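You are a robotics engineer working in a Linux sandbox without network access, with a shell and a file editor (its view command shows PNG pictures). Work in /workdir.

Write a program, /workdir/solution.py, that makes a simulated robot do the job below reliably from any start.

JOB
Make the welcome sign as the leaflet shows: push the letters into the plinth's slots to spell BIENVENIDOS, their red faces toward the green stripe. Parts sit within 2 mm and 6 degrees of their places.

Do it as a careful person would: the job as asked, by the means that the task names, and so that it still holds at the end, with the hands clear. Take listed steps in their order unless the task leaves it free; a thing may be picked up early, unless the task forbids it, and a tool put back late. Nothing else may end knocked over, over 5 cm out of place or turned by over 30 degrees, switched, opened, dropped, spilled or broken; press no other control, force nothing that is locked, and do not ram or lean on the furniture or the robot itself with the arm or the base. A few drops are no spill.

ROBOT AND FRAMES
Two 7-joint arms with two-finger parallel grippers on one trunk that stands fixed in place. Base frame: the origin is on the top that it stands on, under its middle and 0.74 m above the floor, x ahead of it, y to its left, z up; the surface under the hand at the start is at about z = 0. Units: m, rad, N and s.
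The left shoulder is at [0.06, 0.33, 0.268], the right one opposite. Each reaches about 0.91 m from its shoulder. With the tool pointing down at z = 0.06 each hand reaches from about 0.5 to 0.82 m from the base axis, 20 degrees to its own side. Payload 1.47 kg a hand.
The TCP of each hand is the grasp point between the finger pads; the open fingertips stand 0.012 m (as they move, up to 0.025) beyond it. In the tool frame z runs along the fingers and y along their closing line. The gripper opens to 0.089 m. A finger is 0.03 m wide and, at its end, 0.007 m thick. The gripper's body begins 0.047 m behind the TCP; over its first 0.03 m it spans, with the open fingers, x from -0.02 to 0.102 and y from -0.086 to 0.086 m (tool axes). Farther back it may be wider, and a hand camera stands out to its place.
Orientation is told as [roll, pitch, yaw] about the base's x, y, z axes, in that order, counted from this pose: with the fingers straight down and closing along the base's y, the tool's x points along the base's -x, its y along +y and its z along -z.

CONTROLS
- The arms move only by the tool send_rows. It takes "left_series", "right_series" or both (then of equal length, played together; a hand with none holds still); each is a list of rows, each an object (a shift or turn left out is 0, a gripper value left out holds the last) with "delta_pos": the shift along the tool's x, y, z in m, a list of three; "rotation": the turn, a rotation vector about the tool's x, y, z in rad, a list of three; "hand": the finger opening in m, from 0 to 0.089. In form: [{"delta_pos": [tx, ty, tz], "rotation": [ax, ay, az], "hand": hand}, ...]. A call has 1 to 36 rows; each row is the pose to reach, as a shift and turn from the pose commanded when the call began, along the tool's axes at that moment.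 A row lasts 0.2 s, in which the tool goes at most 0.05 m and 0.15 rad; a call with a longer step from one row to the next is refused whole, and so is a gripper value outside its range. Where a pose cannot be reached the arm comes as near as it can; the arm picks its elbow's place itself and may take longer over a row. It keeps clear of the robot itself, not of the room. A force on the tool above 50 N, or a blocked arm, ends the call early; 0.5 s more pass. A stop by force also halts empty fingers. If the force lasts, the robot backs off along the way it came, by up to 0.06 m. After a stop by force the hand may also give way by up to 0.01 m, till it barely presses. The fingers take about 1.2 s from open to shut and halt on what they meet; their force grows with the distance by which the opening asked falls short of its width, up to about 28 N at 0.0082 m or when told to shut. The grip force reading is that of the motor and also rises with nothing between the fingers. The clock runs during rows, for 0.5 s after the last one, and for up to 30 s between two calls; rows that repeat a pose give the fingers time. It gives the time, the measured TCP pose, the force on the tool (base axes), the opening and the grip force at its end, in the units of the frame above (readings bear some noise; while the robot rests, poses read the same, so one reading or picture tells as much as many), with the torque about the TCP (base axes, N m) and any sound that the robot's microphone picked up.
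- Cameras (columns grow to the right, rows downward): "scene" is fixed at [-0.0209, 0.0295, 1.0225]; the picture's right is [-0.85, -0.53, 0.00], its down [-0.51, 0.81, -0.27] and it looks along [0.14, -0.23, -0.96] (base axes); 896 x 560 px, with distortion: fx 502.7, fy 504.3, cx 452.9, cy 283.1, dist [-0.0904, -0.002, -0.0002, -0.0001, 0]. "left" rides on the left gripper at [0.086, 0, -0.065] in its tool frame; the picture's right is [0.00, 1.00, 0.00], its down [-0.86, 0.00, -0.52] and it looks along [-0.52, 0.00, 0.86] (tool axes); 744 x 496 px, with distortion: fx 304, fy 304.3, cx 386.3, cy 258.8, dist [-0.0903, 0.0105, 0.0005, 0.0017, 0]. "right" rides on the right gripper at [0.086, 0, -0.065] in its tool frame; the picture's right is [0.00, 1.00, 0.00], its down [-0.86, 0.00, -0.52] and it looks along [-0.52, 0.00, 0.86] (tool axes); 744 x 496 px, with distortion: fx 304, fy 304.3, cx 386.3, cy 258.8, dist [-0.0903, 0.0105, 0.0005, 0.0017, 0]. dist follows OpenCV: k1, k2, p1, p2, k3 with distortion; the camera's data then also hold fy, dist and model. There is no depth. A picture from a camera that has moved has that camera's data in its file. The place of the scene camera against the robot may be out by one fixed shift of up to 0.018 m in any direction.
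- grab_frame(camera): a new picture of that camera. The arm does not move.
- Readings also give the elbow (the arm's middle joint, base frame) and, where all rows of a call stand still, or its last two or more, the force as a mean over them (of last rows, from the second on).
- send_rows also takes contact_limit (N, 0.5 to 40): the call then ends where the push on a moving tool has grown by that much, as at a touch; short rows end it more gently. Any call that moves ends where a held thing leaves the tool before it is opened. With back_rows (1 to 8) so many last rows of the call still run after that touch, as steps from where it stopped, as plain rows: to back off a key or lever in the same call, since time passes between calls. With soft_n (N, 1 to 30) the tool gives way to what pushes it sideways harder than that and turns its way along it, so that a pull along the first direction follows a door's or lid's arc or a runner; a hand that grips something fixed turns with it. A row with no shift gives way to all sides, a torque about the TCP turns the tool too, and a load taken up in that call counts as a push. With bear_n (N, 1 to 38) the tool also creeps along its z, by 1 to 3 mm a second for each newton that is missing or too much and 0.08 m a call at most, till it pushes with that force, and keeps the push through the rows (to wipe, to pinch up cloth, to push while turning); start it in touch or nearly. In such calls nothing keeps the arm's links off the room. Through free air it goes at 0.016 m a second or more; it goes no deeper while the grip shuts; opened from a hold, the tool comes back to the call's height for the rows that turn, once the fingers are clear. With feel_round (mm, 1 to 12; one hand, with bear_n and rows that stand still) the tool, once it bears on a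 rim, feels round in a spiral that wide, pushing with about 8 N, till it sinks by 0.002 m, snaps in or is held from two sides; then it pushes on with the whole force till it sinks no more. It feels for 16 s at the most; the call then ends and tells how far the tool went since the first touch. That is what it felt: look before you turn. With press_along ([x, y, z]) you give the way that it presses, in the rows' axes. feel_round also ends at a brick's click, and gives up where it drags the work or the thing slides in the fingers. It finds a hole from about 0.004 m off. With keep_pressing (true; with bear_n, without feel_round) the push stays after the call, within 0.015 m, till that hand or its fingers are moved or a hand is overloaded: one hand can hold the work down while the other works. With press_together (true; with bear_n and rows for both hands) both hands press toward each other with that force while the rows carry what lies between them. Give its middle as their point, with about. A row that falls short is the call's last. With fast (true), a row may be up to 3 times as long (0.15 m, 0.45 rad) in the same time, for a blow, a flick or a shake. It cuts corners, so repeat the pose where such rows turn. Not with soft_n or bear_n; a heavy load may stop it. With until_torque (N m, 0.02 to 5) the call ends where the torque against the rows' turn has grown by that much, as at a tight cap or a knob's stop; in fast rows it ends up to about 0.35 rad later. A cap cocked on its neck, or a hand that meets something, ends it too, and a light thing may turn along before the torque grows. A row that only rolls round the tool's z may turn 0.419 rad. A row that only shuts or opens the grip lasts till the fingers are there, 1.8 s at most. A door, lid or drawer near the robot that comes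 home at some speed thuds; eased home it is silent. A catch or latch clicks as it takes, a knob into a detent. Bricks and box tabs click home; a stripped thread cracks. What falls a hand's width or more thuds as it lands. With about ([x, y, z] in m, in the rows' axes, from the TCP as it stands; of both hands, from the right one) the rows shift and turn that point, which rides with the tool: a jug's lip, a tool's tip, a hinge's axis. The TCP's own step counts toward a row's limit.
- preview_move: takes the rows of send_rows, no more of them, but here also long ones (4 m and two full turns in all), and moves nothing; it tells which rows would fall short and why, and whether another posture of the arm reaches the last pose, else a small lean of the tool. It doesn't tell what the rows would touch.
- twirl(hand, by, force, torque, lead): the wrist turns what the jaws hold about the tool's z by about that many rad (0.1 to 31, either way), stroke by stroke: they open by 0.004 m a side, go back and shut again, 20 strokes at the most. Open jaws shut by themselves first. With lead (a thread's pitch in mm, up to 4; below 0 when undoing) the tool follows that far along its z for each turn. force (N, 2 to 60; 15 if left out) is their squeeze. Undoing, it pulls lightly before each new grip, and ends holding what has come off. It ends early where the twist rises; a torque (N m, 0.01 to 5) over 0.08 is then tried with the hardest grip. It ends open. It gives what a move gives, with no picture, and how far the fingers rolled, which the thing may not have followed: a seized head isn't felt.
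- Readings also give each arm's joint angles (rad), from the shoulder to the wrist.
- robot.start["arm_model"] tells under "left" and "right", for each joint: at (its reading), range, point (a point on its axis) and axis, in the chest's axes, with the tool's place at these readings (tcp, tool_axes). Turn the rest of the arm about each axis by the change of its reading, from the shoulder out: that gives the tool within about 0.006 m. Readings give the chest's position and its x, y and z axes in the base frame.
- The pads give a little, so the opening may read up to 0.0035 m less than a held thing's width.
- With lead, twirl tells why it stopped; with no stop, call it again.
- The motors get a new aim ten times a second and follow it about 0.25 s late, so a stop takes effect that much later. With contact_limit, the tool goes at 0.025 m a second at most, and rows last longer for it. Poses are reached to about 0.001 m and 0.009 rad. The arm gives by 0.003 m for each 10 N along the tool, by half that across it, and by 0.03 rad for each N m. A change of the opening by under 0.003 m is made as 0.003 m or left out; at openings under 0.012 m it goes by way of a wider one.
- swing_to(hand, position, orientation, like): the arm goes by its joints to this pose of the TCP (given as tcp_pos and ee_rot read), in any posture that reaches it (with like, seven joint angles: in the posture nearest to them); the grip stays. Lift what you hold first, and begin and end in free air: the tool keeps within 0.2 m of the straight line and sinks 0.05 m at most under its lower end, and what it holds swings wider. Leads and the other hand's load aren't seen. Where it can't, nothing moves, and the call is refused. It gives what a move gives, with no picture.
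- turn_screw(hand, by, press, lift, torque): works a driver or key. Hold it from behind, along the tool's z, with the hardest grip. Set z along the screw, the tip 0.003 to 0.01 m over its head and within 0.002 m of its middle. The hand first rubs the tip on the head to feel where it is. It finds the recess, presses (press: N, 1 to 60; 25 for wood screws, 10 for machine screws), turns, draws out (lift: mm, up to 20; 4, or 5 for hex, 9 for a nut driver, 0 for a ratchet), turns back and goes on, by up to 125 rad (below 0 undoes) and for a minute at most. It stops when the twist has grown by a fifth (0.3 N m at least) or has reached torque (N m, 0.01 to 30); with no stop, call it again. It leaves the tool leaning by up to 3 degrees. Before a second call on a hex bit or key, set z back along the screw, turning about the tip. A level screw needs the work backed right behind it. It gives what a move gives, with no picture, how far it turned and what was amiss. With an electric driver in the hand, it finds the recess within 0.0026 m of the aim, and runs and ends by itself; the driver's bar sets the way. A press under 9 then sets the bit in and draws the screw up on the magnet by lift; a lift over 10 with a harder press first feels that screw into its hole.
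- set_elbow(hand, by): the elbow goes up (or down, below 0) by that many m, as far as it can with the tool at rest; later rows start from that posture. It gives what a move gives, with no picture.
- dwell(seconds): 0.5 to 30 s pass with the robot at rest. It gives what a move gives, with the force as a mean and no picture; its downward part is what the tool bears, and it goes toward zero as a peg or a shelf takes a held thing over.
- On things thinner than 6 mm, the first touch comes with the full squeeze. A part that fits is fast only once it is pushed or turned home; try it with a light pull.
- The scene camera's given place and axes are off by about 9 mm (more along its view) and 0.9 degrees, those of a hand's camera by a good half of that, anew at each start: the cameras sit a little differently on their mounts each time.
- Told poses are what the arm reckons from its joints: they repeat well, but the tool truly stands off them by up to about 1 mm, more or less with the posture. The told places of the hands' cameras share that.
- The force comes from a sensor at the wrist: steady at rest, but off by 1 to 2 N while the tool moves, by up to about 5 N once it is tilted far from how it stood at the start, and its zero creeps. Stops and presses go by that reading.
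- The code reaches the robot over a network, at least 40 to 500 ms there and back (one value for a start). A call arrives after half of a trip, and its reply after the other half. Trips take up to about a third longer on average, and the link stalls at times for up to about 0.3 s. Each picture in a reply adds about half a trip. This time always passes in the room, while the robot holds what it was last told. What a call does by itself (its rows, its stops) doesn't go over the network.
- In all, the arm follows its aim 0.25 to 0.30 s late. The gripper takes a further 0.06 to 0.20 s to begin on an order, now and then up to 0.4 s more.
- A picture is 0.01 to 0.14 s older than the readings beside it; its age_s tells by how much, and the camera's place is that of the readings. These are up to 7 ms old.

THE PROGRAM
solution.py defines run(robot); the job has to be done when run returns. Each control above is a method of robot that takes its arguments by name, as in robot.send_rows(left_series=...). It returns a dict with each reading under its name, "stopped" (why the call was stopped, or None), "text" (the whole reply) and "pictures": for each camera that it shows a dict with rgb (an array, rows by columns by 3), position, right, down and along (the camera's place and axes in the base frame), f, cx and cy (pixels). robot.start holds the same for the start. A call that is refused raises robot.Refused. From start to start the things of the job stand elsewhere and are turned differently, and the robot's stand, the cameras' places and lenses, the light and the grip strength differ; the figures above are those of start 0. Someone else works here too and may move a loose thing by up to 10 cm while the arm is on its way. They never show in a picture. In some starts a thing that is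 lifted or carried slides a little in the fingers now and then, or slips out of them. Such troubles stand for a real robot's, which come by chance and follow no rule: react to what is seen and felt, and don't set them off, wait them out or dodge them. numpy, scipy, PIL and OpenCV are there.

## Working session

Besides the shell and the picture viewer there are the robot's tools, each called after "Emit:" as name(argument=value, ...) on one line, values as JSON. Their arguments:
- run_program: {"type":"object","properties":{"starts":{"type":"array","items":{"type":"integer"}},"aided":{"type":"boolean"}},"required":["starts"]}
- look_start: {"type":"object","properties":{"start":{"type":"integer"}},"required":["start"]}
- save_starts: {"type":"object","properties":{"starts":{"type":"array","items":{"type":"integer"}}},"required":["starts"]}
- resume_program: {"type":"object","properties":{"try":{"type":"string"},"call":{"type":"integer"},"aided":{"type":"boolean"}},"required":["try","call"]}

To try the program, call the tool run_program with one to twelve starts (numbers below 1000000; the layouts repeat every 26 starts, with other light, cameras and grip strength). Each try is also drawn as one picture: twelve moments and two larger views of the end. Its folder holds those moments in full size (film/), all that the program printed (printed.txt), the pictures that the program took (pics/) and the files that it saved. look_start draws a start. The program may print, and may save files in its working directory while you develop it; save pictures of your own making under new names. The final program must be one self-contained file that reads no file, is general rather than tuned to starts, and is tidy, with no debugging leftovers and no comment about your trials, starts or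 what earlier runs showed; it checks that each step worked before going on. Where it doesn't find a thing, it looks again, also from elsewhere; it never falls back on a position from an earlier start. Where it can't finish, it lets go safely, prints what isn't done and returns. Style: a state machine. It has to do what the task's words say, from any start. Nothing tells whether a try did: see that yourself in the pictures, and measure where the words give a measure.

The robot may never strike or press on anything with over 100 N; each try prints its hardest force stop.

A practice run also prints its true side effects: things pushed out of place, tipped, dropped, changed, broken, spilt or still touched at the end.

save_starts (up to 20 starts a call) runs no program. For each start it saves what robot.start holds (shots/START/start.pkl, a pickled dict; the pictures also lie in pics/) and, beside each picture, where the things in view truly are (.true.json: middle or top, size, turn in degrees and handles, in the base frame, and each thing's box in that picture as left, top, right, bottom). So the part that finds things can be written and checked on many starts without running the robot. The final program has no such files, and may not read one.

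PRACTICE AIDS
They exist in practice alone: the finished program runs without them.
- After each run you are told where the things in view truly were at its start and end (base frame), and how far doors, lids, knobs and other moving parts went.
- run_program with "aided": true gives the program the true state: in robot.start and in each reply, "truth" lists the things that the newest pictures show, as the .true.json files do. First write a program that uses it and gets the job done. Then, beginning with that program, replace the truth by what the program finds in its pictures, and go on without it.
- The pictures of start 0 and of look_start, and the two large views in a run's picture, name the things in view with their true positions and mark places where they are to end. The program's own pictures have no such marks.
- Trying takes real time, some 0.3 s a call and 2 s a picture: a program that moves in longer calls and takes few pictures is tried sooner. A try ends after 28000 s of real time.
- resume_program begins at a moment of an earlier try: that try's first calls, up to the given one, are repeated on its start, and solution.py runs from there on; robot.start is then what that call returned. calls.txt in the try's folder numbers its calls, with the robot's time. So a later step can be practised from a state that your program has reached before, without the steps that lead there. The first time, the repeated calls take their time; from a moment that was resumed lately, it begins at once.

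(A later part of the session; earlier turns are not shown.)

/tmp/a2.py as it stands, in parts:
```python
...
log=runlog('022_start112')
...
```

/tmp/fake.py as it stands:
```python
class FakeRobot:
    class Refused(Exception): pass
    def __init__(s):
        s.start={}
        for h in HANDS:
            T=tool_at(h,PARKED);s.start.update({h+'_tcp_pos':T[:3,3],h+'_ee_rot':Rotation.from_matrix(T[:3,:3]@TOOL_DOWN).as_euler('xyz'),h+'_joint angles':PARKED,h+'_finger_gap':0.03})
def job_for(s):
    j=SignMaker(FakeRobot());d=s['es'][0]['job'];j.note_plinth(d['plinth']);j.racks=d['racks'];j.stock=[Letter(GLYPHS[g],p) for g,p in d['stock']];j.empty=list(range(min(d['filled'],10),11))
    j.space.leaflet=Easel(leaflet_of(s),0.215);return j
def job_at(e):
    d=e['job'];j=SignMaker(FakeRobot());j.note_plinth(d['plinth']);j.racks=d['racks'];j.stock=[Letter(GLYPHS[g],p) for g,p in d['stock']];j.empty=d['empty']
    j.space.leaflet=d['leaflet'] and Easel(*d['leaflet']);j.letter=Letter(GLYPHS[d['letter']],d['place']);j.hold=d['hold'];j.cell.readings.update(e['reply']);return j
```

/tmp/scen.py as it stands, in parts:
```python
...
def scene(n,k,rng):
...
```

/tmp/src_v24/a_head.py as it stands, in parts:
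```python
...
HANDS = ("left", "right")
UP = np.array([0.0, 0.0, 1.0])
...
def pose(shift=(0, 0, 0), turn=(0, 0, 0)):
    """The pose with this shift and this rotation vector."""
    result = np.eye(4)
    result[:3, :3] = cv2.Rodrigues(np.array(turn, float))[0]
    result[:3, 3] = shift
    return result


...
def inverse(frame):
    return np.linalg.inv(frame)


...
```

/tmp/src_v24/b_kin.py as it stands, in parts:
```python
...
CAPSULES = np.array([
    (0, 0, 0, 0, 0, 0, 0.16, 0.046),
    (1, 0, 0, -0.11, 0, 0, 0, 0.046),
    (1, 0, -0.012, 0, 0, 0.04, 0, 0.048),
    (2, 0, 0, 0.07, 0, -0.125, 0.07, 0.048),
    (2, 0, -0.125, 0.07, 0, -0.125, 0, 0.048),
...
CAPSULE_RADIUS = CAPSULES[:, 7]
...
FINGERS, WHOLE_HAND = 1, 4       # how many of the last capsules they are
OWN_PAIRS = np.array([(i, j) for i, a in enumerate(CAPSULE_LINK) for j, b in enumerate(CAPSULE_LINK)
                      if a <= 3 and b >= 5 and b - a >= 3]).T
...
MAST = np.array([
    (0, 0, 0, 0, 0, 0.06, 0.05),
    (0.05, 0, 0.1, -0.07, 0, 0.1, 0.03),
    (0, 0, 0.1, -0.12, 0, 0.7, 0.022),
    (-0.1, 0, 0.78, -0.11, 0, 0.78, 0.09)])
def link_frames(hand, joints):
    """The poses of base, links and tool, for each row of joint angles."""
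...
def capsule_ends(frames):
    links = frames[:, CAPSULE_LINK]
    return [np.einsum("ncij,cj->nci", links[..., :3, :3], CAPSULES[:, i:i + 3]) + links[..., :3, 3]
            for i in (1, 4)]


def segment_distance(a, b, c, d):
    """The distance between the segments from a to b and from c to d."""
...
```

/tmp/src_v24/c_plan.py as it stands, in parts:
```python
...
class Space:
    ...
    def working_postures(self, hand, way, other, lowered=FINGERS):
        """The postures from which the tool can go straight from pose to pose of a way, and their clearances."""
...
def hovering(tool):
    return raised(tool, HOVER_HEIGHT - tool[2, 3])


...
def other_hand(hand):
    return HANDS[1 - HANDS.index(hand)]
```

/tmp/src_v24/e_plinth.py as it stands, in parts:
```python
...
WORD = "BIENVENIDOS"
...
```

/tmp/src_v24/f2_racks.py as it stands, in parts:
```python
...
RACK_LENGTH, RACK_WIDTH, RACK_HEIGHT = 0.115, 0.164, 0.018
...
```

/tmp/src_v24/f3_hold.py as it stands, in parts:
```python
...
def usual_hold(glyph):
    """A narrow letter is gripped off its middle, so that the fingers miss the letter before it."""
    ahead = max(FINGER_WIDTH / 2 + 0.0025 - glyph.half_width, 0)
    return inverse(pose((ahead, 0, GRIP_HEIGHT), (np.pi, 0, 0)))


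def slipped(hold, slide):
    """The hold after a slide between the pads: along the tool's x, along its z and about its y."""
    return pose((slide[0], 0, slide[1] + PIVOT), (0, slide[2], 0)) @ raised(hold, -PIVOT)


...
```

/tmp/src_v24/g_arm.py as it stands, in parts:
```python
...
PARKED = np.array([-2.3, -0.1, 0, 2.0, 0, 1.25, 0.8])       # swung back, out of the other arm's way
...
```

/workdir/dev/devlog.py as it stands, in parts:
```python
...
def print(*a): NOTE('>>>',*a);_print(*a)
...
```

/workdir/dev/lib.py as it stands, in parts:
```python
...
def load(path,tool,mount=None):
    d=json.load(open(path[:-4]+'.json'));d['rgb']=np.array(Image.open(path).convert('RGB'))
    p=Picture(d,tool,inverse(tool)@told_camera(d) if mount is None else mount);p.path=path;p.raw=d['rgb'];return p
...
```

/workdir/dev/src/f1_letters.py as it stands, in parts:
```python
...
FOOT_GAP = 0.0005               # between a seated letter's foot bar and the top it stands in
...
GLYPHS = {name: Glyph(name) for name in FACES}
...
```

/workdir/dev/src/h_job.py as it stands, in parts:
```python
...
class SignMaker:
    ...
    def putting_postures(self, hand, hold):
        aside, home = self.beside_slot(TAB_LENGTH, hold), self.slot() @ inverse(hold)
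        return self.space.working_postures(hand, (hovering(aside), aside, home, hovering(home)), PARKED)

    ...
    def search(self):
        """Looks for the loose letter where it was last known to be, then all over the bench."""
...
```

```bash
cd /workdir; grep -n "choose" runs/026_start148/notes.txt; awk '/choose V/{f=1} f' runs/026_start148/notes.txt | grep -v "^fit_\|pic \|^rack" | grep -B14 -A3 ">>> PICK" | cut -c1-330; python3 - <<'EOF'
import pickle
L=pickle.load(open('/workdir/runs/026_start148/log.pkl','rb'))
for e in L:
    r=e.get('reply',{})
    if r.get('stopped') or 'short' in r.get('text','') :
        print(e['n'],r.get('stopped'),[l for l in r['text'].split('\n') if not l.startswith(('left_','right_','clock','chest','truth'))])
EOF
```

```text
65:choose B right [('right', 0.028)]
102:choose I right [('left', 0.024), ('right', 0.033), ('right', 0.023)]
137:choose E right [('left', 0.03), ('right', 0.037), ('right', 0.033)]
172:choose N right [('left', 0.027), ('right', 0.032), ('right', 0.017)]
207:choose V left [('left', 0.009)]
264:choose V left [('left', 0.01)]
311:choose V left [('left', 0.018)]
359:choose V left [('left', 0.026)]
   #156 270.9 swing r [-237.6 -662.3 279.5] [0.4 -0.5 2.5] F[0.0, -0.4, 0.1] g29.5 q[-2.2,-0.1,-0.1,2.0,-0.0,1.3,0.8]  
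== PICK
   #157 272.8 swing l [-143.2 620.4 531.4] [31.7 -2.6 28.9] F[0.3, -0.5, 0.0] g29.5 q[-2.2,-0.7,-0.0,2.0,0.1,1.3,1.4]  
   #158 275.3 swing l [176.0 562.0 663.9] [56.8 17.9 -20.8] F[0.0, -1.0, 0.0] g29.5 q[-0.8,-1.0,0.1,1.9,-0.5,1.3,1.7]  
   #159 277.7 swing l [279.9 286.4 249.8] [10.6 4.4 -78.6] F[-0.3, -0.4, 0.0] g29.5 q[-0.0,-1.1,0.3,2.8,0.1,1.3,1.8]  
   #160 279.2 swing l [280.0 141.6 198.3] [25.1 23.8 -118.3] F[-0.8, -0.7, 0.0] g29.5 q[0.4,-1.0,0.7,2.9,0.0,0.8,1.9]  
   #161 282.7 swing l [149.8 -55.9 225.9] [19.8 29.3 123.7] F[0.5, 0.2, -0.9] g29.5 q[0.6,-0.2,0.4,2.4,-2.3,-0.6,2.5]  
   #162 284.2 swing l [130.3 80.9 233.3] [0.9 13.1 86.8] F[0.2, -0.1, -0.5] g29.5 q[0.7,-0.4,0.3,2.4,-2.8,-1.0,2.4]  
   !! swing_to was refused: it found no way there; nothing moved
   #164 285.5 swing l [85.4 144.0 211.6] [1.2 6.1 88.5] F[0.2, -0.2, -0.1] g29.5 q[0.9,-0.6,0.3,2.6,-2.9,-1.0,2.5]  
   !! swing_to was refused: it found no way there; nothing moved
   #166 286.8 swing l [72.6 177.0 201.1] [0.7 3.0 89.3] F[0.3, -0.1, -0.5] g29.5 q[0.9,-0.7,0.3,2.7,-2.9,-1.1,2.6]  
   !! swing_to was refused: it found no way there; nothing moved
   #168 288.5 send_ l [66.7 202.8 192.5] [0.1 0.6 89.8] F[0.0, -0.2, -0.3] g29.5    left hand out of reach, approached as far as the arm can: row 2 (row 2: the arm would meet the robot's body; short by 0.
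>>> PICK: the left hand was stopped short
== RECOVER
   #169 289.6 send_ l [66.8 202.7 192.5] [0.1 0.5 89.8] F[0.0, -0.3, -0.4] g35.5   
   #170 290.6 send_ l [66.8 202.6 192.5] [0.1 0.5 89.8] F[0.1, -0.2, -0.4] g35.5   
--
choose V left [('left', 0.01)]
   #207 355.5 swing r [-237.0 -663.0 279.5] [0.5 -0.5 2.1] F[-0.7, -0.4, 0.3] g29.5 q[-2.2,-0.1,-0.1,2.0,-0.0,1.3,0.8]  
== PICK
   #208 357.8 swing l [-198.3 653.9 317.8] [18.9 -6.8 5.0] F[-0.2, -0.7, 0.0] g29.5 q[-2.0,-0.4,-0.3,2.2,0.2,1.1,0.8]  
   #209 360.9 swing l [327.3 484.9 291.7] [-35.9 7.9 54.0] F[-0.4, -0.2, -0.6] g29.5 q[-2.0,-0.8,0.7,2.4,1.0,1.9,2.6]  
   #210 364.3 swing l [280.0 154.1 257.5] [8.9 9.2 -178.2] F[-0.4, 0.0, -0.4] g29.5 q[0.2,-1.0,0.3,2.7,0.4,1.2,0.4]  
   #211 365.7 swing l [276.6 114.5 205.9] [9.1 9.9 156.7] F[-0.2, 0.0, -0.5] g29.5 q[0.4,-0.8,0.3,2.8,0.4,1.0,-0.0]  
   #212 368.1 swing l [194.2 -114.4 216.5] [-11.7 34.3 64.8] F[0.3, 0.5, -0.7] g29.5 q[1.3,-0.3,-0.0,2.6,0.7,0.3,-1.3]  
   !! swing_to was refused: it found no way there; nothing moved
   #214 370.4 swing l [230.3 -38.6 263.5] [-26.4 45.7 81.1] F[-0.4, 0.4, -0.8] g29.5 q[1.7,-0.5,-0.2,2.7,1.8,-0.4,-2.0]  
   !! swing_to was refused: it found no way there; nothing moved
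   #216 372.2 swing l [178.7 74.5 208.3] [-16.7 27.7 94.4] F[-0.4, -0.2, -0.2] g29.5 q[1.9,-0.6,-0.2,2.7,2.4,-0.8,-2.4]  
   !! swing_to was refused: it found no way there; nothing moved
   #218 374.3 send_ l [79.8 192.0 192.2] [-2.4 3.6 91.0] F[0.1, -0.4, -0.1] g29.5    left hand out of reach, approached as far as the arm can: row 6 (row 6: the arm would meet the robot's body; short by 0.
>>> PICK: the left hand was stopped short
== RECOVER
   #219 375.4 send_ l [79.8 191.9 192.2] [-2.4 3.6 91.0] F[0.2, -0.1, -0.4] g35.5   
   #220 376.3 send_ l [79.8 191.9 192.2] [-2.4 3.6 91.0] F[0.1, -0.1, 0.0] g35.5   
--
   #246 416.2 swing r [38.3 -490.6 197.8] [-0.1 -29.9 0.1] F[-0.1, -0.8, 0.0] g29.5 q[-2.0,-1.0,-0.3,2.9,0.2,1.5,1.0]  
== CHOOSE
choose V left [('left', 0.018)]
   #249 421.0 swing r [-236.5 -662.4 279.9] [0.3 -0.3 2.1] F[-0.3, -0.6, 0.0] g29.5 q[-2.2,-0.1,-0.1,2.0,-0.0,1.2,0.8]  
== PICK
   #250 424.4 swing l [-307.2 -13.5 357.2] [-62.5 38.5 31.7] F[0.2, 0.3, -0.6] g29.5 q[-2.5,-0.1,-0.9,2.1,-1.3,1.4,1.2]  
   #251 428.0 swing l [-43.3 171.2 209.5] [-8.2 12.4 30.2] F[0.2, 0.0, -0.3] g29.5 q[-1.6,0.8,-2.8,2.7,-2.8,-1.0,2.2]  
   !! swing_to was refused: it found no way there; nothing moved
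   #253 429.5 swing l [17.6 180.9 197.5] [-2.6 7.2 60.6] F[-0.3, -0.2, -0.4] g29.5 q[-1.9,0.8,-2.8,2.7,-2.8,-1.1,2.4]  
   !! swing_to was refused: it found no way there; nothing moved
   !! swing_to was refused: it found no way there; nothing moved
   #256 432.0 send_ l [43.1 194.1 193.1] [-0.7 3.9 75.3] F[0.0, 0.0, -0.3] g29.5   
   !! swing_to was refused: it found no way there; nothing moved
   #258 433.1 send_ l [42.9 194.0 193.1] [-0.8 3.9 75.7] F[-0.1, -0.1, -0.6] g29.5    left hand out of reach, approached as far as the arm can: row 1 (row 1: the arm would meet the robot's body; short by 0.
>>> PICK: the left hand was stopped short
== RECOVER
   #259 434.3 send_ l [42.9 194.0 193.0] [-0.8 3.9 75.7] F[-0.4, -0.1, -0.5] g35.5   
   #260 435.2 send_ l [42.9 194.0 193.0] [-0.8 3.9 75.7] F[-0.2, -0.1, -0.2] g35.5   
--
choose V left [('left', 0.026)]
   #292 489.0 swing r [-238.1 -662.3 279.2] [0.4 -0.3 2.3] F[-0.4, -0.3, 0.2] g29.5 q[-2.2,-0.1,-0.1,2.0,-0.0,1.2,0.8]  
== PICK
   #293 491.9 swing l [-364.7 155.2 420.1] [12.2 -2.7 93.9] F[0.0, -0.3, 0.0] g29.5 q[-2.5,-0.3,-0.9,1.7,-0.2,1.4,1.4]  
   #294 494.8 swing l [-386.6 89.2 195.1] [-11.5 44.4 62.8] F[0.5, 0.2, -0.7] g29.5 q[-1.7,-0.1,-1.7,2.3,-1.2,0.8,1.8]  
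   #295 498.0 swing l [-38.9 222.5 236.9] [-0.1 5.3 9.3] F[0.1, -0.6, -0.2] g29.5 q[-1.6,0.8,-2.8,2.6,-2.8,-1.2,1.9]  
   !! swing_to was refused: it found no way there; nothing moved
   !! swing_to was refused: it found no way there; nothing moved
   #298 499.6 swing l [-12.8 210.9 225.1] [0.9 4.0 30.0] F[-0.1, -0.2, 0.1] g29.5 q[-1.7,0.7,-2.8,2.6,-2.9,-1.2,2.1]  
   !! swing_to was refused: it found no way there; nothing moved
   #300 501.8 send_ l [14.5 205.9 213.5] [1.0 2.5 50.0] F[-0.1, 0.0, -0.4] g29.5   
   !! swing_to was refused: it found no way there; nothing moved
   !! swing_to was refused: it found no way there; nothing moved
   #303 503.1 send_ l [14.6 205.9 213.4] [1.0 2.5 50.0] F[0.0, -0.1, -0.1] g29.5    left hand out of reach, approached as far as the arm can: row 1 (row 1: the arm would meet the robot's body; short by 0.
>>> PICK: the left hand was stopped short
== GIVE_UP
>>> Not done: the V in slot 5, the E in slot 6, the N in slot 7, the I in slot 8, the D in slot 9, the O in slot 10, the S in slot 11
   #304 504.3 send_ l [14.6 205.9 213.3] [1.0 2.5 50.0] F[0.0, -0.2, -0.3] g35.5   
80 stopped in row 10 (right hand): the force on the tool changed by as much as was asked; the commanded pose now lies on the row's line, as far along as the tool got ["right joints allow a turn about the tool's z of: [0.524, -5.76]", 'head pan, tilt: [-0.454, 1.131]', "stopped in row 10 (right hand): the force on the tool changed by as much as was asked; the commanded pose now lies on the row's line, as far along as the tool got"]
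85 stopped in row 12 (right hand): the force on the tool changed by as much as was asked; the commanded pose now lies on the row's line, as far along as the tool got ["right joints allow a turn about the tool's z of: [1.047, -5.76]", 'head pan, tilt: [-0.454, 1.131]', "stopped in row 12 (right hand): the force on the tool changed by as much as was asked; the commanded pose now lies on the row's line, as far along as the tool got"]
102 stopped in row 10 (right hand): the force on the tool changed by as much as was asked; the commanded pose now lies on the row's line, as far along as the tool got ["right joints allow a turn about the tool's z of: [0.349, -6.283]", 'head pan, tilt: [-0.454, 1.131]', "stopped in row 10 (right hand): the force on the tool changed by as much as was asked; the commanded pose now lies on the row's line, as far along as the tool got"]
107 stopped in row 12 (right hand): the force on the tool changed by as much as was asked; the commanded pose now lies on the row's line, as far along as the tool got ["right joints allow a turn about the tool's z of: [0.349, -6.283]", 'head pan, tilt: [-0.454, 1.131]', "stopped in row 12 (right hand): the force on the tool changed by as much as was asked; the commanded pose now lies on the row's line, as far along as the tool got"]
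124 stopped in row 10 (right hand): the force on the tool changed by as much as was asked; the commanded pose now lies on the row's line, as far along as the tool got ["right joints allow a turn about the tool's z of: [1.222, -6.283]", 'head pan, tilt: [-0.454, 1.131]', "stopped in row 10 (right hand): the force on the tool changed by as much as was asked; the commanded pose now lies on the row's line, as far along as the tool got"]
129 stopped in row 11 (right hand): the force on the tool changed by as much as was asked; the commanded pose now lies on the row's line, as far along as the tool got ["right joints allow a turn about the tool's z of: [1.222, -6.283]", 'head pan, tilt: [-0.454, 1.131]', "stopped in row 11 (right hand): the force on the tool changed by as much as was asked; the commanded pose now lies on the row's line, as far along as the tool got"]
146 stopped in row 9 (right hand): the force on the tool changed by as much as was asked; the commanded pose now lies on the row's line, as far along as the tool got ["right joints allow a turn about the tool's z of: [1.396, -6.283]", 'head pan, tilt: [-0.454, 1.131]', "stopped in row 9 (right hand): the force on the tool changed by as much as was asked; the commanded pose now lies on the row's line, as far along as the tool got"]
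151 stopped in row 11 (right hand): the force on the tool changed by as much as was asked; the commanded pose now lies on the row's line, as far along as the tool got ["right joints allow a turn about the tool's z of: [1.047, -6.283]", 'head pan, tilt: [-0.454, 1.131]', "stopped in row 11 (right hand): the force on the tool changed by as much as was asked; the commanded pose now lies on the row's line, as far along as the tool got"]
168 None ["left hand out of reach, approached as far as the arm can: row 2 (row 2: the arm would meet the robot's body; short by 0.008 m and 0.017 rad)", "left joints allow a turn about the tool's z of: [1.92, 0.0]", 'head pan, tilt: [-0.454, 1.131]']
218 None ["left hand out of reach, approached as far as the arm can: row 6 (row 6: the arm would meet the robot's body; short by 0.023 m and 0.07 rad)", "left joints allow a turn about the tool's z of: [0.0, -0.175]", 'head pan, tilt: [-0.454, 1.131]']
258 None ["left hand out of reach, approached as far as the arm can: row 1 (row 1: the arm would meet the robot's body; short by 0.009 m and 0.087 rad)", "left joints allow a turn about the tool's z of: [0.0, 0.0]", 'head pan, tilt: [-0.454, 1.131]']
303 None ["left hand out of reach, approached as far as the arm can: row 1 (row 1: the arm would meet the robot's body; short by 0.009 m and 0.122 rad)", "left joints allow a turn about the tool's z of: [0.698, -1.396]", 'head pan, tilt: [-0.454, 1.131]']
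```

```bash
cd /workdir; cat > /tmp/own.py <<'EOF'
exec(open('/tmp/scen.py').read())
def pairs(hand,q,other,n=4):
    a,b=capsule_ends(link_frames(hand,q));i,j=OWN_PAIRS
    own=(segment_distance(a[:,i],b[:,i],a[:,j],b[:,j])-CAPSULE_RADIUS[i]-CAPSULE_RADIUS[j])[0]
    out=[(round(own[k]*1000),f'own{i[k]}-{j[k]}') for k in np.argsort(own)[:n]]
    c,d=capsule_ends(link_frames(other_hand(hand),other));fixed=np.vstack((np.column_stack((c[0],d[0],CAPSULE_RADIUS)),MAST))
    R=(segment_distance(a[0][:,None],b[0][:,None],fixed[:,:3],fixed[:,3:6])-fixed[:,6]-CAPSULE_RADIUS[:,None]);R[:3]=9
    for k in np.argsort(R.ravel())[:n]:
        u,v=np.unravel_index(k,R.shape);out.append((round(R[u,v]*1000),f'{u}-'+(f'oth{v}' if v<len(CAPSULES) else f'mast{v-len(CAPSULES)}')))
    return sorted(out)[:n]
EOF
cat > /tmp/t1.py <<'EOF'
exec(open('/tmp/own.py').read())
for f in sorted(glob.glob('/workdir/runs/*/log.pkl')):
    try: L=pickle.load(open(f,'rb'))
    except Exception as ex: continue
    for e in L:
        r=e.get('reply',{})
        if e['control']=='send_rows' and "would meet" in r.get('text',''):
            h='left' if 'left_series' in e['args'] else 'right'
            import re
            why=re.search(r'would meet ([^;]*); short by ([0-9.]*)',r['text'])
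            print(f.split('/')[3],e['n'],h,why and why.groups(),np.round(e['joints'][h],2),pairs(h,e['joints'][h],e['joints'][other_hand(h)]))
EOF
python3 /tmp/t1.py | cut -c1-250 | tail -70
```

```text
Traceback (most recent call last):
  File "/tmp/t1.py", line 7, in <module>
    if e['control']=='send_rows' and "would meet" in r.get('text',''):
       ~^^^^^^^^^^^
KeyError: 'control'
```

```bash
cd /workdir; sed -i "s/if e\['control'\]==/if 'joints' in e and e.get('control')==/; s/r=e.get('reply',{})/if not isinstance(e,dict): continue\n        r=e.get('reply',{})/" /tmp/t1.py; python3 /tmp/t1.py | cut -c1-250 | tail -70
```

```text
018_start15 134 right ("the robot's body", '0.011') [ 1.44  1.13 -2.37  2.96 -2.41 -1.26  0.02] [(23, 'own2-15'), (24, 'own1-16'), (26, 'own2-16'), (30, 'own2-14')]
018_start15 135 right ("the robot's body", '0.014') [ 1.42  1.16 -2.48  2.86 -2.53 -1.39  0.05] [(12, 'own2-16'), (24, 'own2-15'), (26, 'own1-16'), (38, 'own1-15')]
018_start15 137 right ("the robot's body", '0.009') [ 2.13  0.74 -2.7   2.74 -2.81 -1.12  0.76] [(23, 'own2-16'), (33, 'own1-16'), (35, 'own2-15'), (45, 'own1-15')]
018_start15 140 right ("the robot's body", '0.009') [ 2.13  0.74 -2.7   2.74 -2.81 -1.11  0.77] [(24, 'own2-16'), (34, 'own1-16'), (36, 'own2-15'), (46, 'own1-15')]
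018_start15 143 right ("the robot's body", '0.009') [ 2.13  0.74 -2.7   2.74 -2.81 -1.12  0.76] [(23, 'own2-16'), (33, 'own1-16'), (35, 'own2-15'), (46, 'own1-15')]
018_start15 146 right ("the robot's body", '0.009') [ 2.13  0.74 -2.7   2.74 -2.81 -1.12  0.76] [(23, 'own2-16'), (33, 'own1-16'), (36, 'own2-15'), (46, 'own1-15')]
018_start15 149 right ("the robot's body", '0.009') [ 2.13  0.74 -2.7   2.74 -2.81 -1.11  0.77] [(23, 'own2-16'), (33, 'own1-16'), (36, 'own2-15'), (46, 'own1-15')]
018_start15 152 right ("the robot's body", '0.009') [ 2.13  0.74 -2.7   2.75 -2.81 -1.12  0.76] [(22, 'own2-16'), (33, 'own1-16'), (35, 'own2-15'), (45, 'own1-15')]
018_start15 155 right ("the robot's body", '0.009') [ 2.13  0.74 -2.7   2.74 -2.81 -1.12  0.76] [(23, 'own2-16'), (33, 'own1-16'), (35, 'own2-15'), (46, 'own1-15')]
018_start15 158 right ("the robot's body", '0.009') [ 2.13  0.74 -2.7   2.74 -2.81 -1.12  0.77] [(23, 'own2-16'), (33, 'own1-16'), (35, 'own2-15'), (46, 'own1-15')]
018_start15 161 right ("the robot's body", '0.009') [ 2.13  0.74 -2.7   2.74 -2.81 -1.11  0.77] [(23, 'own2-16'), (33, 'own1-16'), (35, 'own2-15'), (46, 'own1-15')]
018_start15 164 right ("the robot's body", '0.009') [ 2.13  0.74 -2.7   2.74 -2.81 -1.12  0.77] [(23, 'own2-16'), (33, 'own1-16'), (36, 'own2-15'), (46, 'own1-15')]
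018_start15 167 right ("the robot's body", '0.009') [ 2.13  0.74 -2.7   2.74 -2.81 -1.11  0.77] [(23, 'own2-16'), (33, 'own1-16'), (36, 'own2-15'), (46, 'own1-15')]
018_start15 170 right ("the robot's body", '0.009') [ 2.13  0.74 -2.7   2.74 -2.81 -1.12  0.76] [(23, 'own2-16'), (33, 'own1-16'), (35, 'own2-15'), (46, 'own1-15')]
018_start15 173 right ("the robot's body", '0.009') [ 2.13  0.74 -2.7   2.74 -2.82 -1.11  0.77] [(23, 'own2-16'), (33, 'own1-16'), (35, 'own2-15'), (46, 'own1-15')]
018_start15 176 right ("the robot's body", '0.009') [ 2.13  0.74 -2.7   2.74 -2.82 -1.12  0.77] [(23, 'own2-16'), (33, 'own1-16'), (35, 'own2-15'), (46, 'own1-15')]
018_start15 179 right ("the robot's body", '0.009') [ 2.13  0.74 -2.7   2.74 -2.81 -1.11  0.76] [(23, 'own2-16'), (33, 'own1-16'), (36, 'own2-15'), (46, 'own1-15')]
018_start15 182 right ("the robot's body", '0.009') [ 2.13  0.74 -2.7   2.74 -2.81 -1.12  0.77] [(23, 'own2-16'), (33, 'own1-16'), (36, 'own2-15'), (46, 'own1-15')]
018_start15 185 right ("the robot's body", '0.009') [ 2.13  0.74 -2.7   2.74 -2.81 -1.11  0.77] [(23, 'own2-16'), (33, 'own1-16'), (36, 'own2-15'), (46, 'own1-15')]
018_start15 188 right ("the robot's body", '0.009') [ 2.13  0.74 -2.7   2.74 -2.81 -1.12  0.76] [(23, 'own2-16'), (33, 'own1-16'), (35, 'own2-15'), (46, 'own1-15')]
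018_start15 191 right ("the robot's body", '0.009') [ 2.13  0.74 -2.7   2.74 -2.81 -1.11  0.77] [(24, 'own2-16'), (34, 'own1-16'), (36, 'own2-15'), (46, 'own1-15')]
018_start15 194 right ("the robot's body", '0.009') [ 2.13  0.74 -2.7   2.74 -2.82 -1.12  0.77] [(23, 'own2-16'), (33, 'own1-16'), (35, 'own2-15'), (46, 'own1-15')]
018_start15 197 right ("the robot's body", '0.009') [ 2.13  0.74 -2.7   2.74 -2.81 -1.11  0.77] [(23, 'own2-16'), (33, 'own1-16'), (36, 'own2-15'), (46, 'own1-15')]
018_start15 200 right ("the robot's body", '0.009') [ 2.13  0.74 -2.7   2.74 -2.82 -1.11  0.77] [(23, 'own2-16'), (33, 'own1-16'), (35, 'own2-15'), (46, 'own1-15')]
018_start15 203 right ("the robot's body", '0.009') [ 2.13  0.74 -2.7   2.74 -2.81 -1.12  0.77] [(23, 'own2-16'), (33, 'own1-16'), (35, 'own2-15'), (46, 'own1-15')]
018_start15 206 right ("the robot's body", '0.009') [ 2.13  0.74 -2.7   2.74 -2.81 -1.11  0.76] [(23, 'own2-16'), (33, 'own1-16'), (35, 'own2-15'), (46, 'own1-15')]
020_start15 231 right ('the other arm', '0.012') [ 1.03  1.1   0.78  0.83 -1.17  2.04 -0.7 ] [(22, '13-oth3'), (22, '14-oth3'), (30, '13-oth4'), (32, '14-oth4')]
020_start15 233 right ('the other arm', '0.018') [ 1.03  1.1   0.78  0.83 -1.17  2.04 -0.7 ] [(22, '13-oth3'), (22, '14-oth3'), (30, '13-oth4'), (33, '14-oth4')]
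020_start15 235 right ('the other arm', '0.018') [ 1.03  1.1   0.78  0.83 -1.17  2.04 -0.7 ] [(22, '13-oth3'), (22, '14-oth3'), (30, '13-oth4'), (33, '14-oth4')]
020_start15 237 right ('the other arm', '0.018') [ 1.03  1.1   0.78  0.83 -1.17  2.04 -0.7 ] [(22, '13-oth3'), (22, '14-oth3'), (30, '13-oth4'), (33, '14-oth4')]
020_start15 239 right ('the other arm', '0.018') [ 1.03  1.1   0.78  0.83 -1.17  2.04 -0.7 ] [(22, '13-oth3'), (22, '14-oth3'), (30, '13-oth4'), (33, '14-oth4')]
020_start15 241 right ('the other arm', '0.018') [ 1.03  1.1   0.78  0.83 -1.17  2.04 -0.7 ] [(22, '13-oth3'), (22, '14-oth3'), (30, '13-oth4'), (33, '14-oth4')]
020_start15 243 right ('the other arm', '0.018') [ 1.03  1.1   0.78  0.83 -1.17  2.04 -0.7 ] [(22, '13-oth3'), (22, '14-oth3'), (30, '13-oth4'), (33, '14-oth4')]
020_start15 245 right ('the other arm', '0.018') [ 1.03  1.1   0.78  0.83 -1.17  2.04 -0.7 ] [(22, '13-oth3'), (22, '14-oth3'), (30, '13-oth4'), (33, '14-oth4')]
020_start15 247 right ('the other arm', '0.018') [ 1.03  1.1   0.78  0.83 -1.17  2.04 -0.7 ] [(22, '13-oth3'), (22, '14-oth3'), (30, '13-oth4'), (33, '14-oth4')]
020_start15 249 right ('the other arm', '0.018') [ 1.03  1.1   0.78  0.83 -1.17  2.04 -0.7 ] [(22, '13-oth3'), (22, '14-oth3'), (30, '13-oth4'), (33, '14-oth4')]
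020_start15 251 right ('the other arm', '0.018') [ 1.03  1.1   0.78  0.83 -1.17  2.04 -0.7 ] [(22, '13-oth3'), (22, '14-oth3'), (30, '13-oth4'), (33, '14-oth4')]
020_start15 253 right ('the other arm', '0.018') [ 1.03  1.1   0.78  0.83 -1.17  2.04 -0.7 ] [(22, '13-oth3'), (22, '14-oth3'), (30, '13-oth4'), (33, '14-oth4')]
020_start15 255 right ('the other arm', '0.018') [ 1.03  1.1   0.78  0.83 -1.17  2.04 -0.7 ] [(22, '13-oth3'), (22, '14-oth3'), (30, '13-oth4'), (33, '14-oth4')]
020_start15 257 right ('the other arm', '0.018') [ 1.03  1.1   0.78  0.83 -1.17  2.04 -0.7 ] [(22, '13-oth3'), (22, '14-oth3'), (30, '13-oth4'), (33, '14-oth4')]
020_start15 259 right ('the other arm', '0.018') [ 1.03  1.1   0.78  0.83 -1.17  2.04 -0.7 ] [(22, '13-oth3'), (22, '14-oth3'), (30, '13-oth4'), (33, '14-oth4')]
020_start15 261 right ('the other arm', '0.018') [ 1.03  1.1   0.78  0.83 -1.17  2.04 -0.7 ] [(22, '13-oth3'), (22, '14-oth3'), (30, '13-oth4'), (33, '14-oth4')]
020_start15 263 right ('the other arm', '0.018') [ 1.03  1.1   0.78  0.83 -1.17  2.04 -0.7 ] [(22, '13-oth3'), (22, '14-oth3'), (30, '13-oth4'), (33, '14-oth4')]
020_start15 265 right ('the other arm', '0.018') [ 1.03  1.1   0.78  0.83 -1.17  2.04 -0.7 ] [(22, '13-oth3'), (22, '14-oth3'), (30, '13-oth4'), (33, '14-oth4')]
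020_start15 267 right ('the other arm', '0.018') [ 1.03  1.1   0.78  0.83 -1.17  2.04 -0.7 ] [(22, '13-oth3'), (22, '14-oth3'), (30, '13-oth4'), (33, '14-oth4')]
020_start15 269 right ('the other arm', '0.018') [ 1.03  1.1   0.78  0.83 -1.17  2.04 -0.7 ] [(22, '13-oth3'), (22, '14-oth3'), (30, '13-oth4'), (33, '14-oth4')]
020_start15 271 right ('the other arm', '0.018') [ 1.03  1.1   0.78  0.83 -1.17  2.04 -0.7 ] [(22, '13-oth3'), (22, '14-oth3'), (30, '13-oth4'), (33, '14-oth4')]
020_start15 273 right ('the other arm', '0.018') [ 1.03  1.1   0.78  0.83 -1.17  2.04 -0.7 ] [(22, '13-oth3'), (22, '14-oth3'), (30, '13-oth4'), (33, '14-oth4')]
020_start15 275 right ('the other arm', '0.018') [ 1.03  1.1   0.78  0.83 -1.17  2.04 -0.7 ] [(22, '13-oth3'), (22, '14-oth3'), (30, '13-oth4'), (33, '14-oth4')]
020_start15 277 right ('the other arm', '0.018') [ 1.03  1.1   0.78  0.83 -1.17  2.04 -0.7 ] [(22, '13-oth3'), (22, '14-oth3'), (30, '13-oth4'), (33, '14-oth4')]
020_start15 279 right ('the other arm', '0.018') [ 1.03  1.1   0.78  0.83 -1.17  2.04 -0.7 ] [(22, '13-oth3'), (22, '14-oth3'), (30, '13-oth4'), (33, '14-oth4')]
020_start15 281 right ('the other arm', '0.018') [ 1.03  1.1   0.78  0.83 -1.17  2.04 -0.7 ] [(22, '13-oth3'), (22, '14-oth3'), (30, '13-oth4'), (33, '14-oth4')]
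022_start104 338 right ("the robot's body", '0.027') [ 0.32 -0.52 -0.39  2.86  2.88 -0.76 -1.14] [(36, 'own1-16'), (39, 'own0-16'), (40, 'own2-14'), (40, 'own2-15')]
022_start112 166 right ("the robot's body", '0.0') [-0.82 -1.38  0.1   2.96 -0.14  1.6  -1.37] [(36, 'own2-16'), (39, 'own1-16'), (49, 'own2-15'), (52, 'own1-15')]
022_start112 563 right ("the robot's body", '0.0') [-0.9  -1.5   0.31  2.86  0.26  1.79  0.6 ] [(19, 'own2-16'), (19, 'own3-18'), (20, 'own3-16'), (21, 'own2-18')]
022_start112 896 right ('the other arm', '0.01') [-2.81 -1.44 -1.35  1.7  -1.05  1.56  1.27] [(37, '16-oth2'), (41, '16-oth1'), (41, '18-oth0'), (41, '18-oth1')]
022_start112 979 right ('the other arm', '0.017') [ 0.72  1.12  1.13  1.12 -1.03  0.82  1.76] [(36, '15-oth3'), (37, '14-oth3'), (39, '14-oth4'), (40, '16-oth3')]
022_start112 1214 right ("the robot's body", '0.008') [-0.96 -1.41  0.09  2.86  0.14  1.69  1.26] [(28, '7-mast2'), (36, 'own2-16'), (40, 'own1-16'), (41, '6-mast2')]
022_start112 1462 right ("the robot's body", '0.008') [-1.25 -0.44 -0.38  2.71 -2.91 -1.14 -2.41] [(28, 'own2-16'), (30, 'own1-16'), (40, 'own1-18'), (40, 'own2-15')]
022_start112 1484 right ("the robot's body", '0.001') [ 0.08 -1.4   0.2   2.83  0.02  1.72 -1.44] [(36, 'own2-16'), (40, 'own1-16'), (40, 'own2-18'), (42, 'own1-18')]
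022_start112 1501 right ("the robot's body", '0.004') [-1.   -1.34  0.13  2.9   0.28  1.78  0.53] [(18, 'own2-16'), (19, 'own3-18'), (21, 'own3-16'), (22, 'own2-18')]
022_start112 1702 left ("the robot's body", '0.003') [-0.32 -1.34  0.09  2.8   0.25  1.79  0.88] [(23, 'own3-18'), (25, 'own2-18'), (33, 'own2-16'), (36, 'own3-16')]
022_start112 1867 right ('the other arm', '0.011') [ 0.95  0.39  0.49  1.65 -0.08  1.01  2.76] [(35, '18-oth1'), (38, '18-oth0'), (38, '18-oth2'), (40, '15-oth3')]
023_start116 754 left ('the other arm', '0.024') [ 1.32  0.82  0.01  1.04 -0.    1.28 -0.1 ] [(21, '14-oth3'), (21, '14-oth4'), (22, '16-oth3'), (24, '13-oth3')]
024_start130 338 right ("the robot's body", '0.025') [ 0.29 -0.49 -0.36  2.84  2.9  -0.78 -1.17] [(38, 'own1-16'), (43, 'own0-16'), (44, 'own2-15'), (45, 'own2-14')]
026_start148 168 left ("the robot's body", '0.008') [ 1.22 -0.68  0.16  2.72 -3.02 -1.08  2.85] [(30, 'own2-16'), (31, 'own3-16'), (33, 'own2-15'), (37, 'own3-15')]
026_start148 218 left ("the robot's body", '0.023') [ 2.27 -0.78 -0.38  2.74  2.78 -1.13 -2.55] [(38, 'own2-15'), (40, 'own2-16'), (48, 'own1-15'), (50, 'own1-16')]
026_start148 258 left ("the robot's body", '0.009') [-2.74  1.04 -2.58  2.8  -2.59 -1.3   1.89] [(32, 'own2-15'), (33, 'own2-16'), (45, 'own1-15'), (46, 'own1-16')]
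026_start148 303 left ("the robot's body", '0.009') [-2.46  0.96 -2.62  2.73 -2.66 -1.34  1.75] [(30, 'own2-16'), (33, 'own2-15'), (39, 'own2-18'), (44, 'own1-16')]
```

```bash
cd /workdir; cat > /tmp/t2.py <<'EOF'
exec(open('/tmp/own.py').read())
rng=np.random.default_rng(0)
j=scene(18,0,rng)
spots={'B':[(0.125,-0.52)],'I':[(0.125,0.21),(0.125,-0.46)],'E':[(0.185,0.15),(0.185,-0.52)],'N':[(0.065,-0.46),(0.125,0.15)],'V':[(0.065,0.21)],'D':[(0.065,-0.52)],'O':[(0.185,0.21)],'S':[(0.065,0.15)]}
for g,ps in spots.items():
  for p in ps:
    place=pose((*p,RACK_HEIGHT+FOOT_GAP),-np.pi/2*UP)
    for h in HANDS:
      row=[]
      for lean in (-30,-20,-10,0,10,20,30):
        hold=slipped(usual_hold(GLYPHS[g]),(0,0,np.radians(lean)))
        grasp=place@inverse(hold)
        P,c=j.space.working_postures(h,(hovering(grasp),grasp),PARKED)
        row.append('%3d(%3d)'%(c.max()*1000,len(c)) if len(c) else '   -    ')
      print(g,p,h[0],*row)
g=GLYPHS['V'];place=pose((0.065,0.21,RACK_HEIGHT+FOOT_GAP),-np.pi/2*UP)
print((place@inverse(slipped(usual_hold(g),(0,0,0.3))))[:3])
EOF
python3 /tmp/t2.py
```

```text
B (0.125, -0.52) l    -        -        -        -        -        -        -    
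B (0.125, -0.52) r    -      13( 31)  17( 52)  19( 85)  13( 93)    -        -    
I (0.125, 0.21) l    -        -       0(  1)  19( 42)  13( 35)    -        -    
I (0.125, 0.21) r    -        -        -      19( 22)  13( 23)    -        -    
I (0.125, -0.46) l    -        -        -        -        -        -        -    
I (0.125, -0.46) r    -        -       7( 13)  19( 45)  13( 60)    -        -    
E (0.185, 0.15) l   6( 25)  13( 42)  17( 61)  19( 88)  13( 99)    -        -    
E (0.185, 0.15) r    -      13( 24)  17( 27)  19( 55)  13( 65)    -        -    
E (0.185, -0.52) l    -        -        -        -        -        -        -    
E (0.185, -0.52) r   6( 26)  13( 49)  17( 72)  19( 96)  13(111)    -        -    
N (0.065, -0.46) l    -        -        -        -        -        -        -    
N (0.065, -0.46) r    -        -        -      15( 46)  13( 48)    -        -    
N (0.125, 0.15) l    -       6( 15)  17( 44)  19( 65)  13( 81)    -        -    
N (0.125, 0.15) r    -        -      17( 24)  19( 26)  13( 61)    -        -    
V (0.065, 0.21) l    -        -        -       7( 41)  13( 32)    -        -    
V (0.065, 0.21) r    -        -        -        -      12( 24)    -        -    
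D (0.065, -0.52) l    -        -        -        -        -        -        -    
D (0.065, -0.52) r    -        -      17( 54)  19( 70)  13( 94)    -        -    
O (0.185, 0.21) l   6( 30)  13( 36)  17( 40)  19( 48)  13( 89)    -        -    
O (0.185, 0.21) r    -        -      16( 23)  19( 23)  13( 54)    -        -    
S (0.065, 0.15) l    -        -      17( 50)   4( 67)    -        -        -    
S (0.065, 0.15) r    -        -      11( 22)   4( 32)    -        -        -    
[[ 0.     -1.     -0.      0.065 ]
 [-0.9553 -0.      0.2955  0.2041]
 [-0.2955  0.     -0.9553  0.0686]]
```

```bash
cd /workdir; cat > /tmp/t2.py <<'EOF'
exec(open('/tmp/own.py').read())
rng=np.random.default_rng(0)
for n,dx in((18,0),(0,0.05)):
 j=scene(n,0,rng)
 spots={'B':[(0.125,-0.52)],'I':[(0.125,0.21),(0.125,-0.46)],'E':[(0.185,0.15),(0.185,-0.52)],'N':[(0.065,-0.46),(0.125,0.15)],'V':[(0.065,0.21)],'D':[(0.065,-0.52)],'O':[(0.185,0.21)],'S':[(0.065,0.15)]}
 for g,ps in spots.items():
  for p in ps:
    place=pose((p[0]+dx,p[1],RACK_HEIGHT+FOOT_GAP),-np.pi/2*UP)
    for h in HANDS:
      row=[]
      for lean in (-15,-10,-5,0,5,10,15):
        hold=slipped(usual_hold(GLYPHS[g]),(0,0,np.radians(lean)))
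        grasp=place@inverse(hold)
        P,c=j.space.working_postures(h,(hovering(grasp),grasp),PARKED,WHOLE_HAND)
        row.append('%3d(%3d)'%(c.max()*1000,len(c)) if len(c) else '   -    ')
      if ''.join(row).strip(' -'): print(g,p,h[0],*row)
 for k in range(11):
   j.empty=[k]
   for h in HANDS:
      row=[]
      for lean in (-15,-10,-5,0,5,10,15):
        P,c=j.putting_postures(h,slipped(usual_hold(GLYPHS[WORD[k]]),(0,0,np.radians(lean))))
        row.append('%3d(%3d)'%(c.max()*1000,len(c)) if len(c) else '   -    ')
      if n==18: print('put',k,h[0],*row)
EOF
python3 /tmp/t2.py
```

```text
B (0.125, -0.52) r  29( 42)  37( 52)  46( 68)  52( 85)  53( 91)  48( 93)  44(108)
I (0.125, 0.21) l    -       0(  1)  12( 37)  21( 42)  27( 40)  30( 35)  30( 63)
I (0.125, 0.21) r    -        -        -      20( 22)  34( 24)  37( 23)  35( 58)
I (0.125, -0.46) r    -       7( 13)  19( 45)  29( 45)  36( 45)  44( 60)  42( 79)
E (0.185, 0.15) l  39( 52)  40( 61)  38( 82)  41( 88)  44( 96)  51( 99)  47( 99)
E (0.185, 0.15) r  41( 25)  41( 27)  41( 41)  41( 55)  53( 59)  62( 65)  70( 73)
E (0.185, -0.52) r  41( 62)  50( 72)  57(102)  60( 96)  55(102)  50(111)  51(108)
N (0.065, -0.46) r    -        -       0(  3)  15( 46)  22( 52)  26( 48)  25( 74)
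N (0.125, 0.15) l  22( 36)  30( 44)  30( 52)  30( 65)  27( 83)  21( 81)  15( 87)
N (0.125, 0.15) r   5( 24)  25( 24)  43( 24)  34( 26)  27( 59)  21( 61)  15( 60)
V (0.065, 0.21) l    -        -        -       7( 41)  13( 40)  16( 32)  11( 28)
V (0.065, 0.21) r    -        -        -        -      13( 22)  12( 24)  11( 38)
D (0.065, -0.52) r  15( 47)  32( 54)  41( 63)  48( 70)  52( 85)  47( 94)  44(104)
O (0.185, 0.21) l  24( 37)  28( 40)  30( 47)  30( 48)  30( 50)  30( 89)  30(101)
O (0.185, 0.21) r    -      16( 23)  34( 21)  41( 23)  41( 30)  41( 54)  49( 60)
S (0.065, 0.15) l   7( 35)  25( 50)  15( 50)   4( 67)    -        -        -    
S (0.065, 0.15) r    -      11( 22)  15( 22)   4( 32)    -        -        -    
put 0 l  36( 90)  37( 85)  39( 84)  39( 87)  39( 82)  33( 76)  24( 65)
put 0 r  36( 78)  37( 83)  39( 86)  39( 85)  39( 87)  33( 93)  24( 98)
put 1 l  36( 80)  37( 87)  39( 85)  39( 77)  39( 72)  33( 57)  24( 51)
put 1 r  36( 80)  37( 80)  39( 86)  39( 90)  39(100)  33( 99)  24(103)
put 2 l  36( 88)  37( 83)  39( 77)  39( 68)  39( 57)  33( 53)  24( 48)
put 2 r  36( 83)  37( 88)  39( 92)  39(105)  39( 94)  33(104)  24( 99)
put 3 l  36( 78)  37( 73)  39( 62)  39( 55)  39( 53)  33( 50)  24( 35)
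put 3 r  36( 86)  37(102)  39( 99)  39( 93)  39(101)  33(100)  24( 70)
put 4 l  36( 65)  37( 61)  39( 54)  39( 56)  39( 41)  33( 29)  24( 32)
put 4 r  36( 98)  37( 90)  39( 83)  39( 84)  39( 77)  33( 53)  24( 52)
put 5 l  36( 61)  35( 55)  28( 44)  23( 31)  18( 31)  15( 30)   3( 32)
put 5 r  36( 78)  37( 77)  39( 77)  38( 48)  37( 45)  32( 44)  24( 43)
put 6 l  13( 49)   7( 35)   2( 33)    -        -        -        -    
put 6 r  35( 66)  34( 56)  32( 39)  28( 40)  24( 44)  20( 42)  17( 40)
put 7 l    -        -        -        -        -        -        -    
put 7 r  23( 39)  19( 36)  15( 39)  12( 44)   9( 42)   8( 40)   9( 22)
put 8 l    -        -        -        -        -        -        -    
put 8 r  14( 38)  10( 41)   8( 36)   5( 24)   5( 18)   6( 13)   8( 15)
put 9 l    -        -        -        -        -        -        -    
put 9 r   8( 15)   6( 14)   5( 18)   5( 24)   7( 38)  11( 38)  13( 41)
put 10 l    -        -        -        -        -        -        -    
put 10 r  11( 42)  12( 39)  14( 41)  17( 41)  20( 40)  25( 45)  24( 67)
B (0.125, -0.52) r  39( 52)  47( 66)  54( 91)  58( 95)  55(103)  51(102)  50(114)
I (0.125, 0.21) l  22( 35)  24( 41)  30( 45)  30( 48)  30( 48)  30( 80)  30( 98)
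I (0.125, 0.21) r    -      14( 24)  31( 24)  48( 23)  49( 25)  50( 56)  57( 55)
I (0.125, -0.46) r  27( 39)  33( 43)  38( 50)  44( 57)  48( 83)  49(109)  45(110)
E (0.185, 0.15) l  55( 85)  48( 94)  53( 95)  57( 86)  55( 88)  51( 95)  45( 89)
E (0.185, 0.15) r  49( 27)  49( 25)  52( 50)  57( 52)  57( 61)  62( 63)  72( 71)
E (0.185, -0.52) r  58(102)  63(105)  64( 99)  60( 98)  56(109)  53(114)  61(110)
N (0.065, -0.46) r    -        -      11( 40)  21( 45)  28( 41)  35( 42)  36( 76)
N (0.125, 0.15) l  36( 47)  37( 60)  36( 70)  34( 87)  39( 92)  45(101)  46( 95)
N (0.125, 0.15) r  36( 24)  52( 26)  57( 33)  57( 58)  57( 61)  57( 67)  61( 68)
V (0.065, 0.21) l    -        -       4( 10)  13( 38)  19( 39)  26( 33)  27( 64)
V (0.065, 0.21) r    -        -        -      10( 22)  24( 22)  26( 22)  26( 49)
D (0.065, -0.52) r  27( 40)  36( 50)  44( 66)  50( 77)  52( 89)  49( 94)  45(106)
O (0.185, 0.21) l  43( 62)  40( 67)  33( 80)  32( 91)  33( 94)  36( 92)  40( 94)
O (0.185, 0.21) r  34( 26)  47( 23)  49( 27)  52( 23)  57( 45)  57( 61)  65( 57)
S (0.065, 0.15) l  20( 36)  30( 44)  30( 49)  27( 66)  19( 85)  12( 83)   7( 83)
S (0.065, 0.15) r   1( 18)  22( 24)  36( 24)  27( 26)  19( 57)  12( 54)   7( 59)
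```

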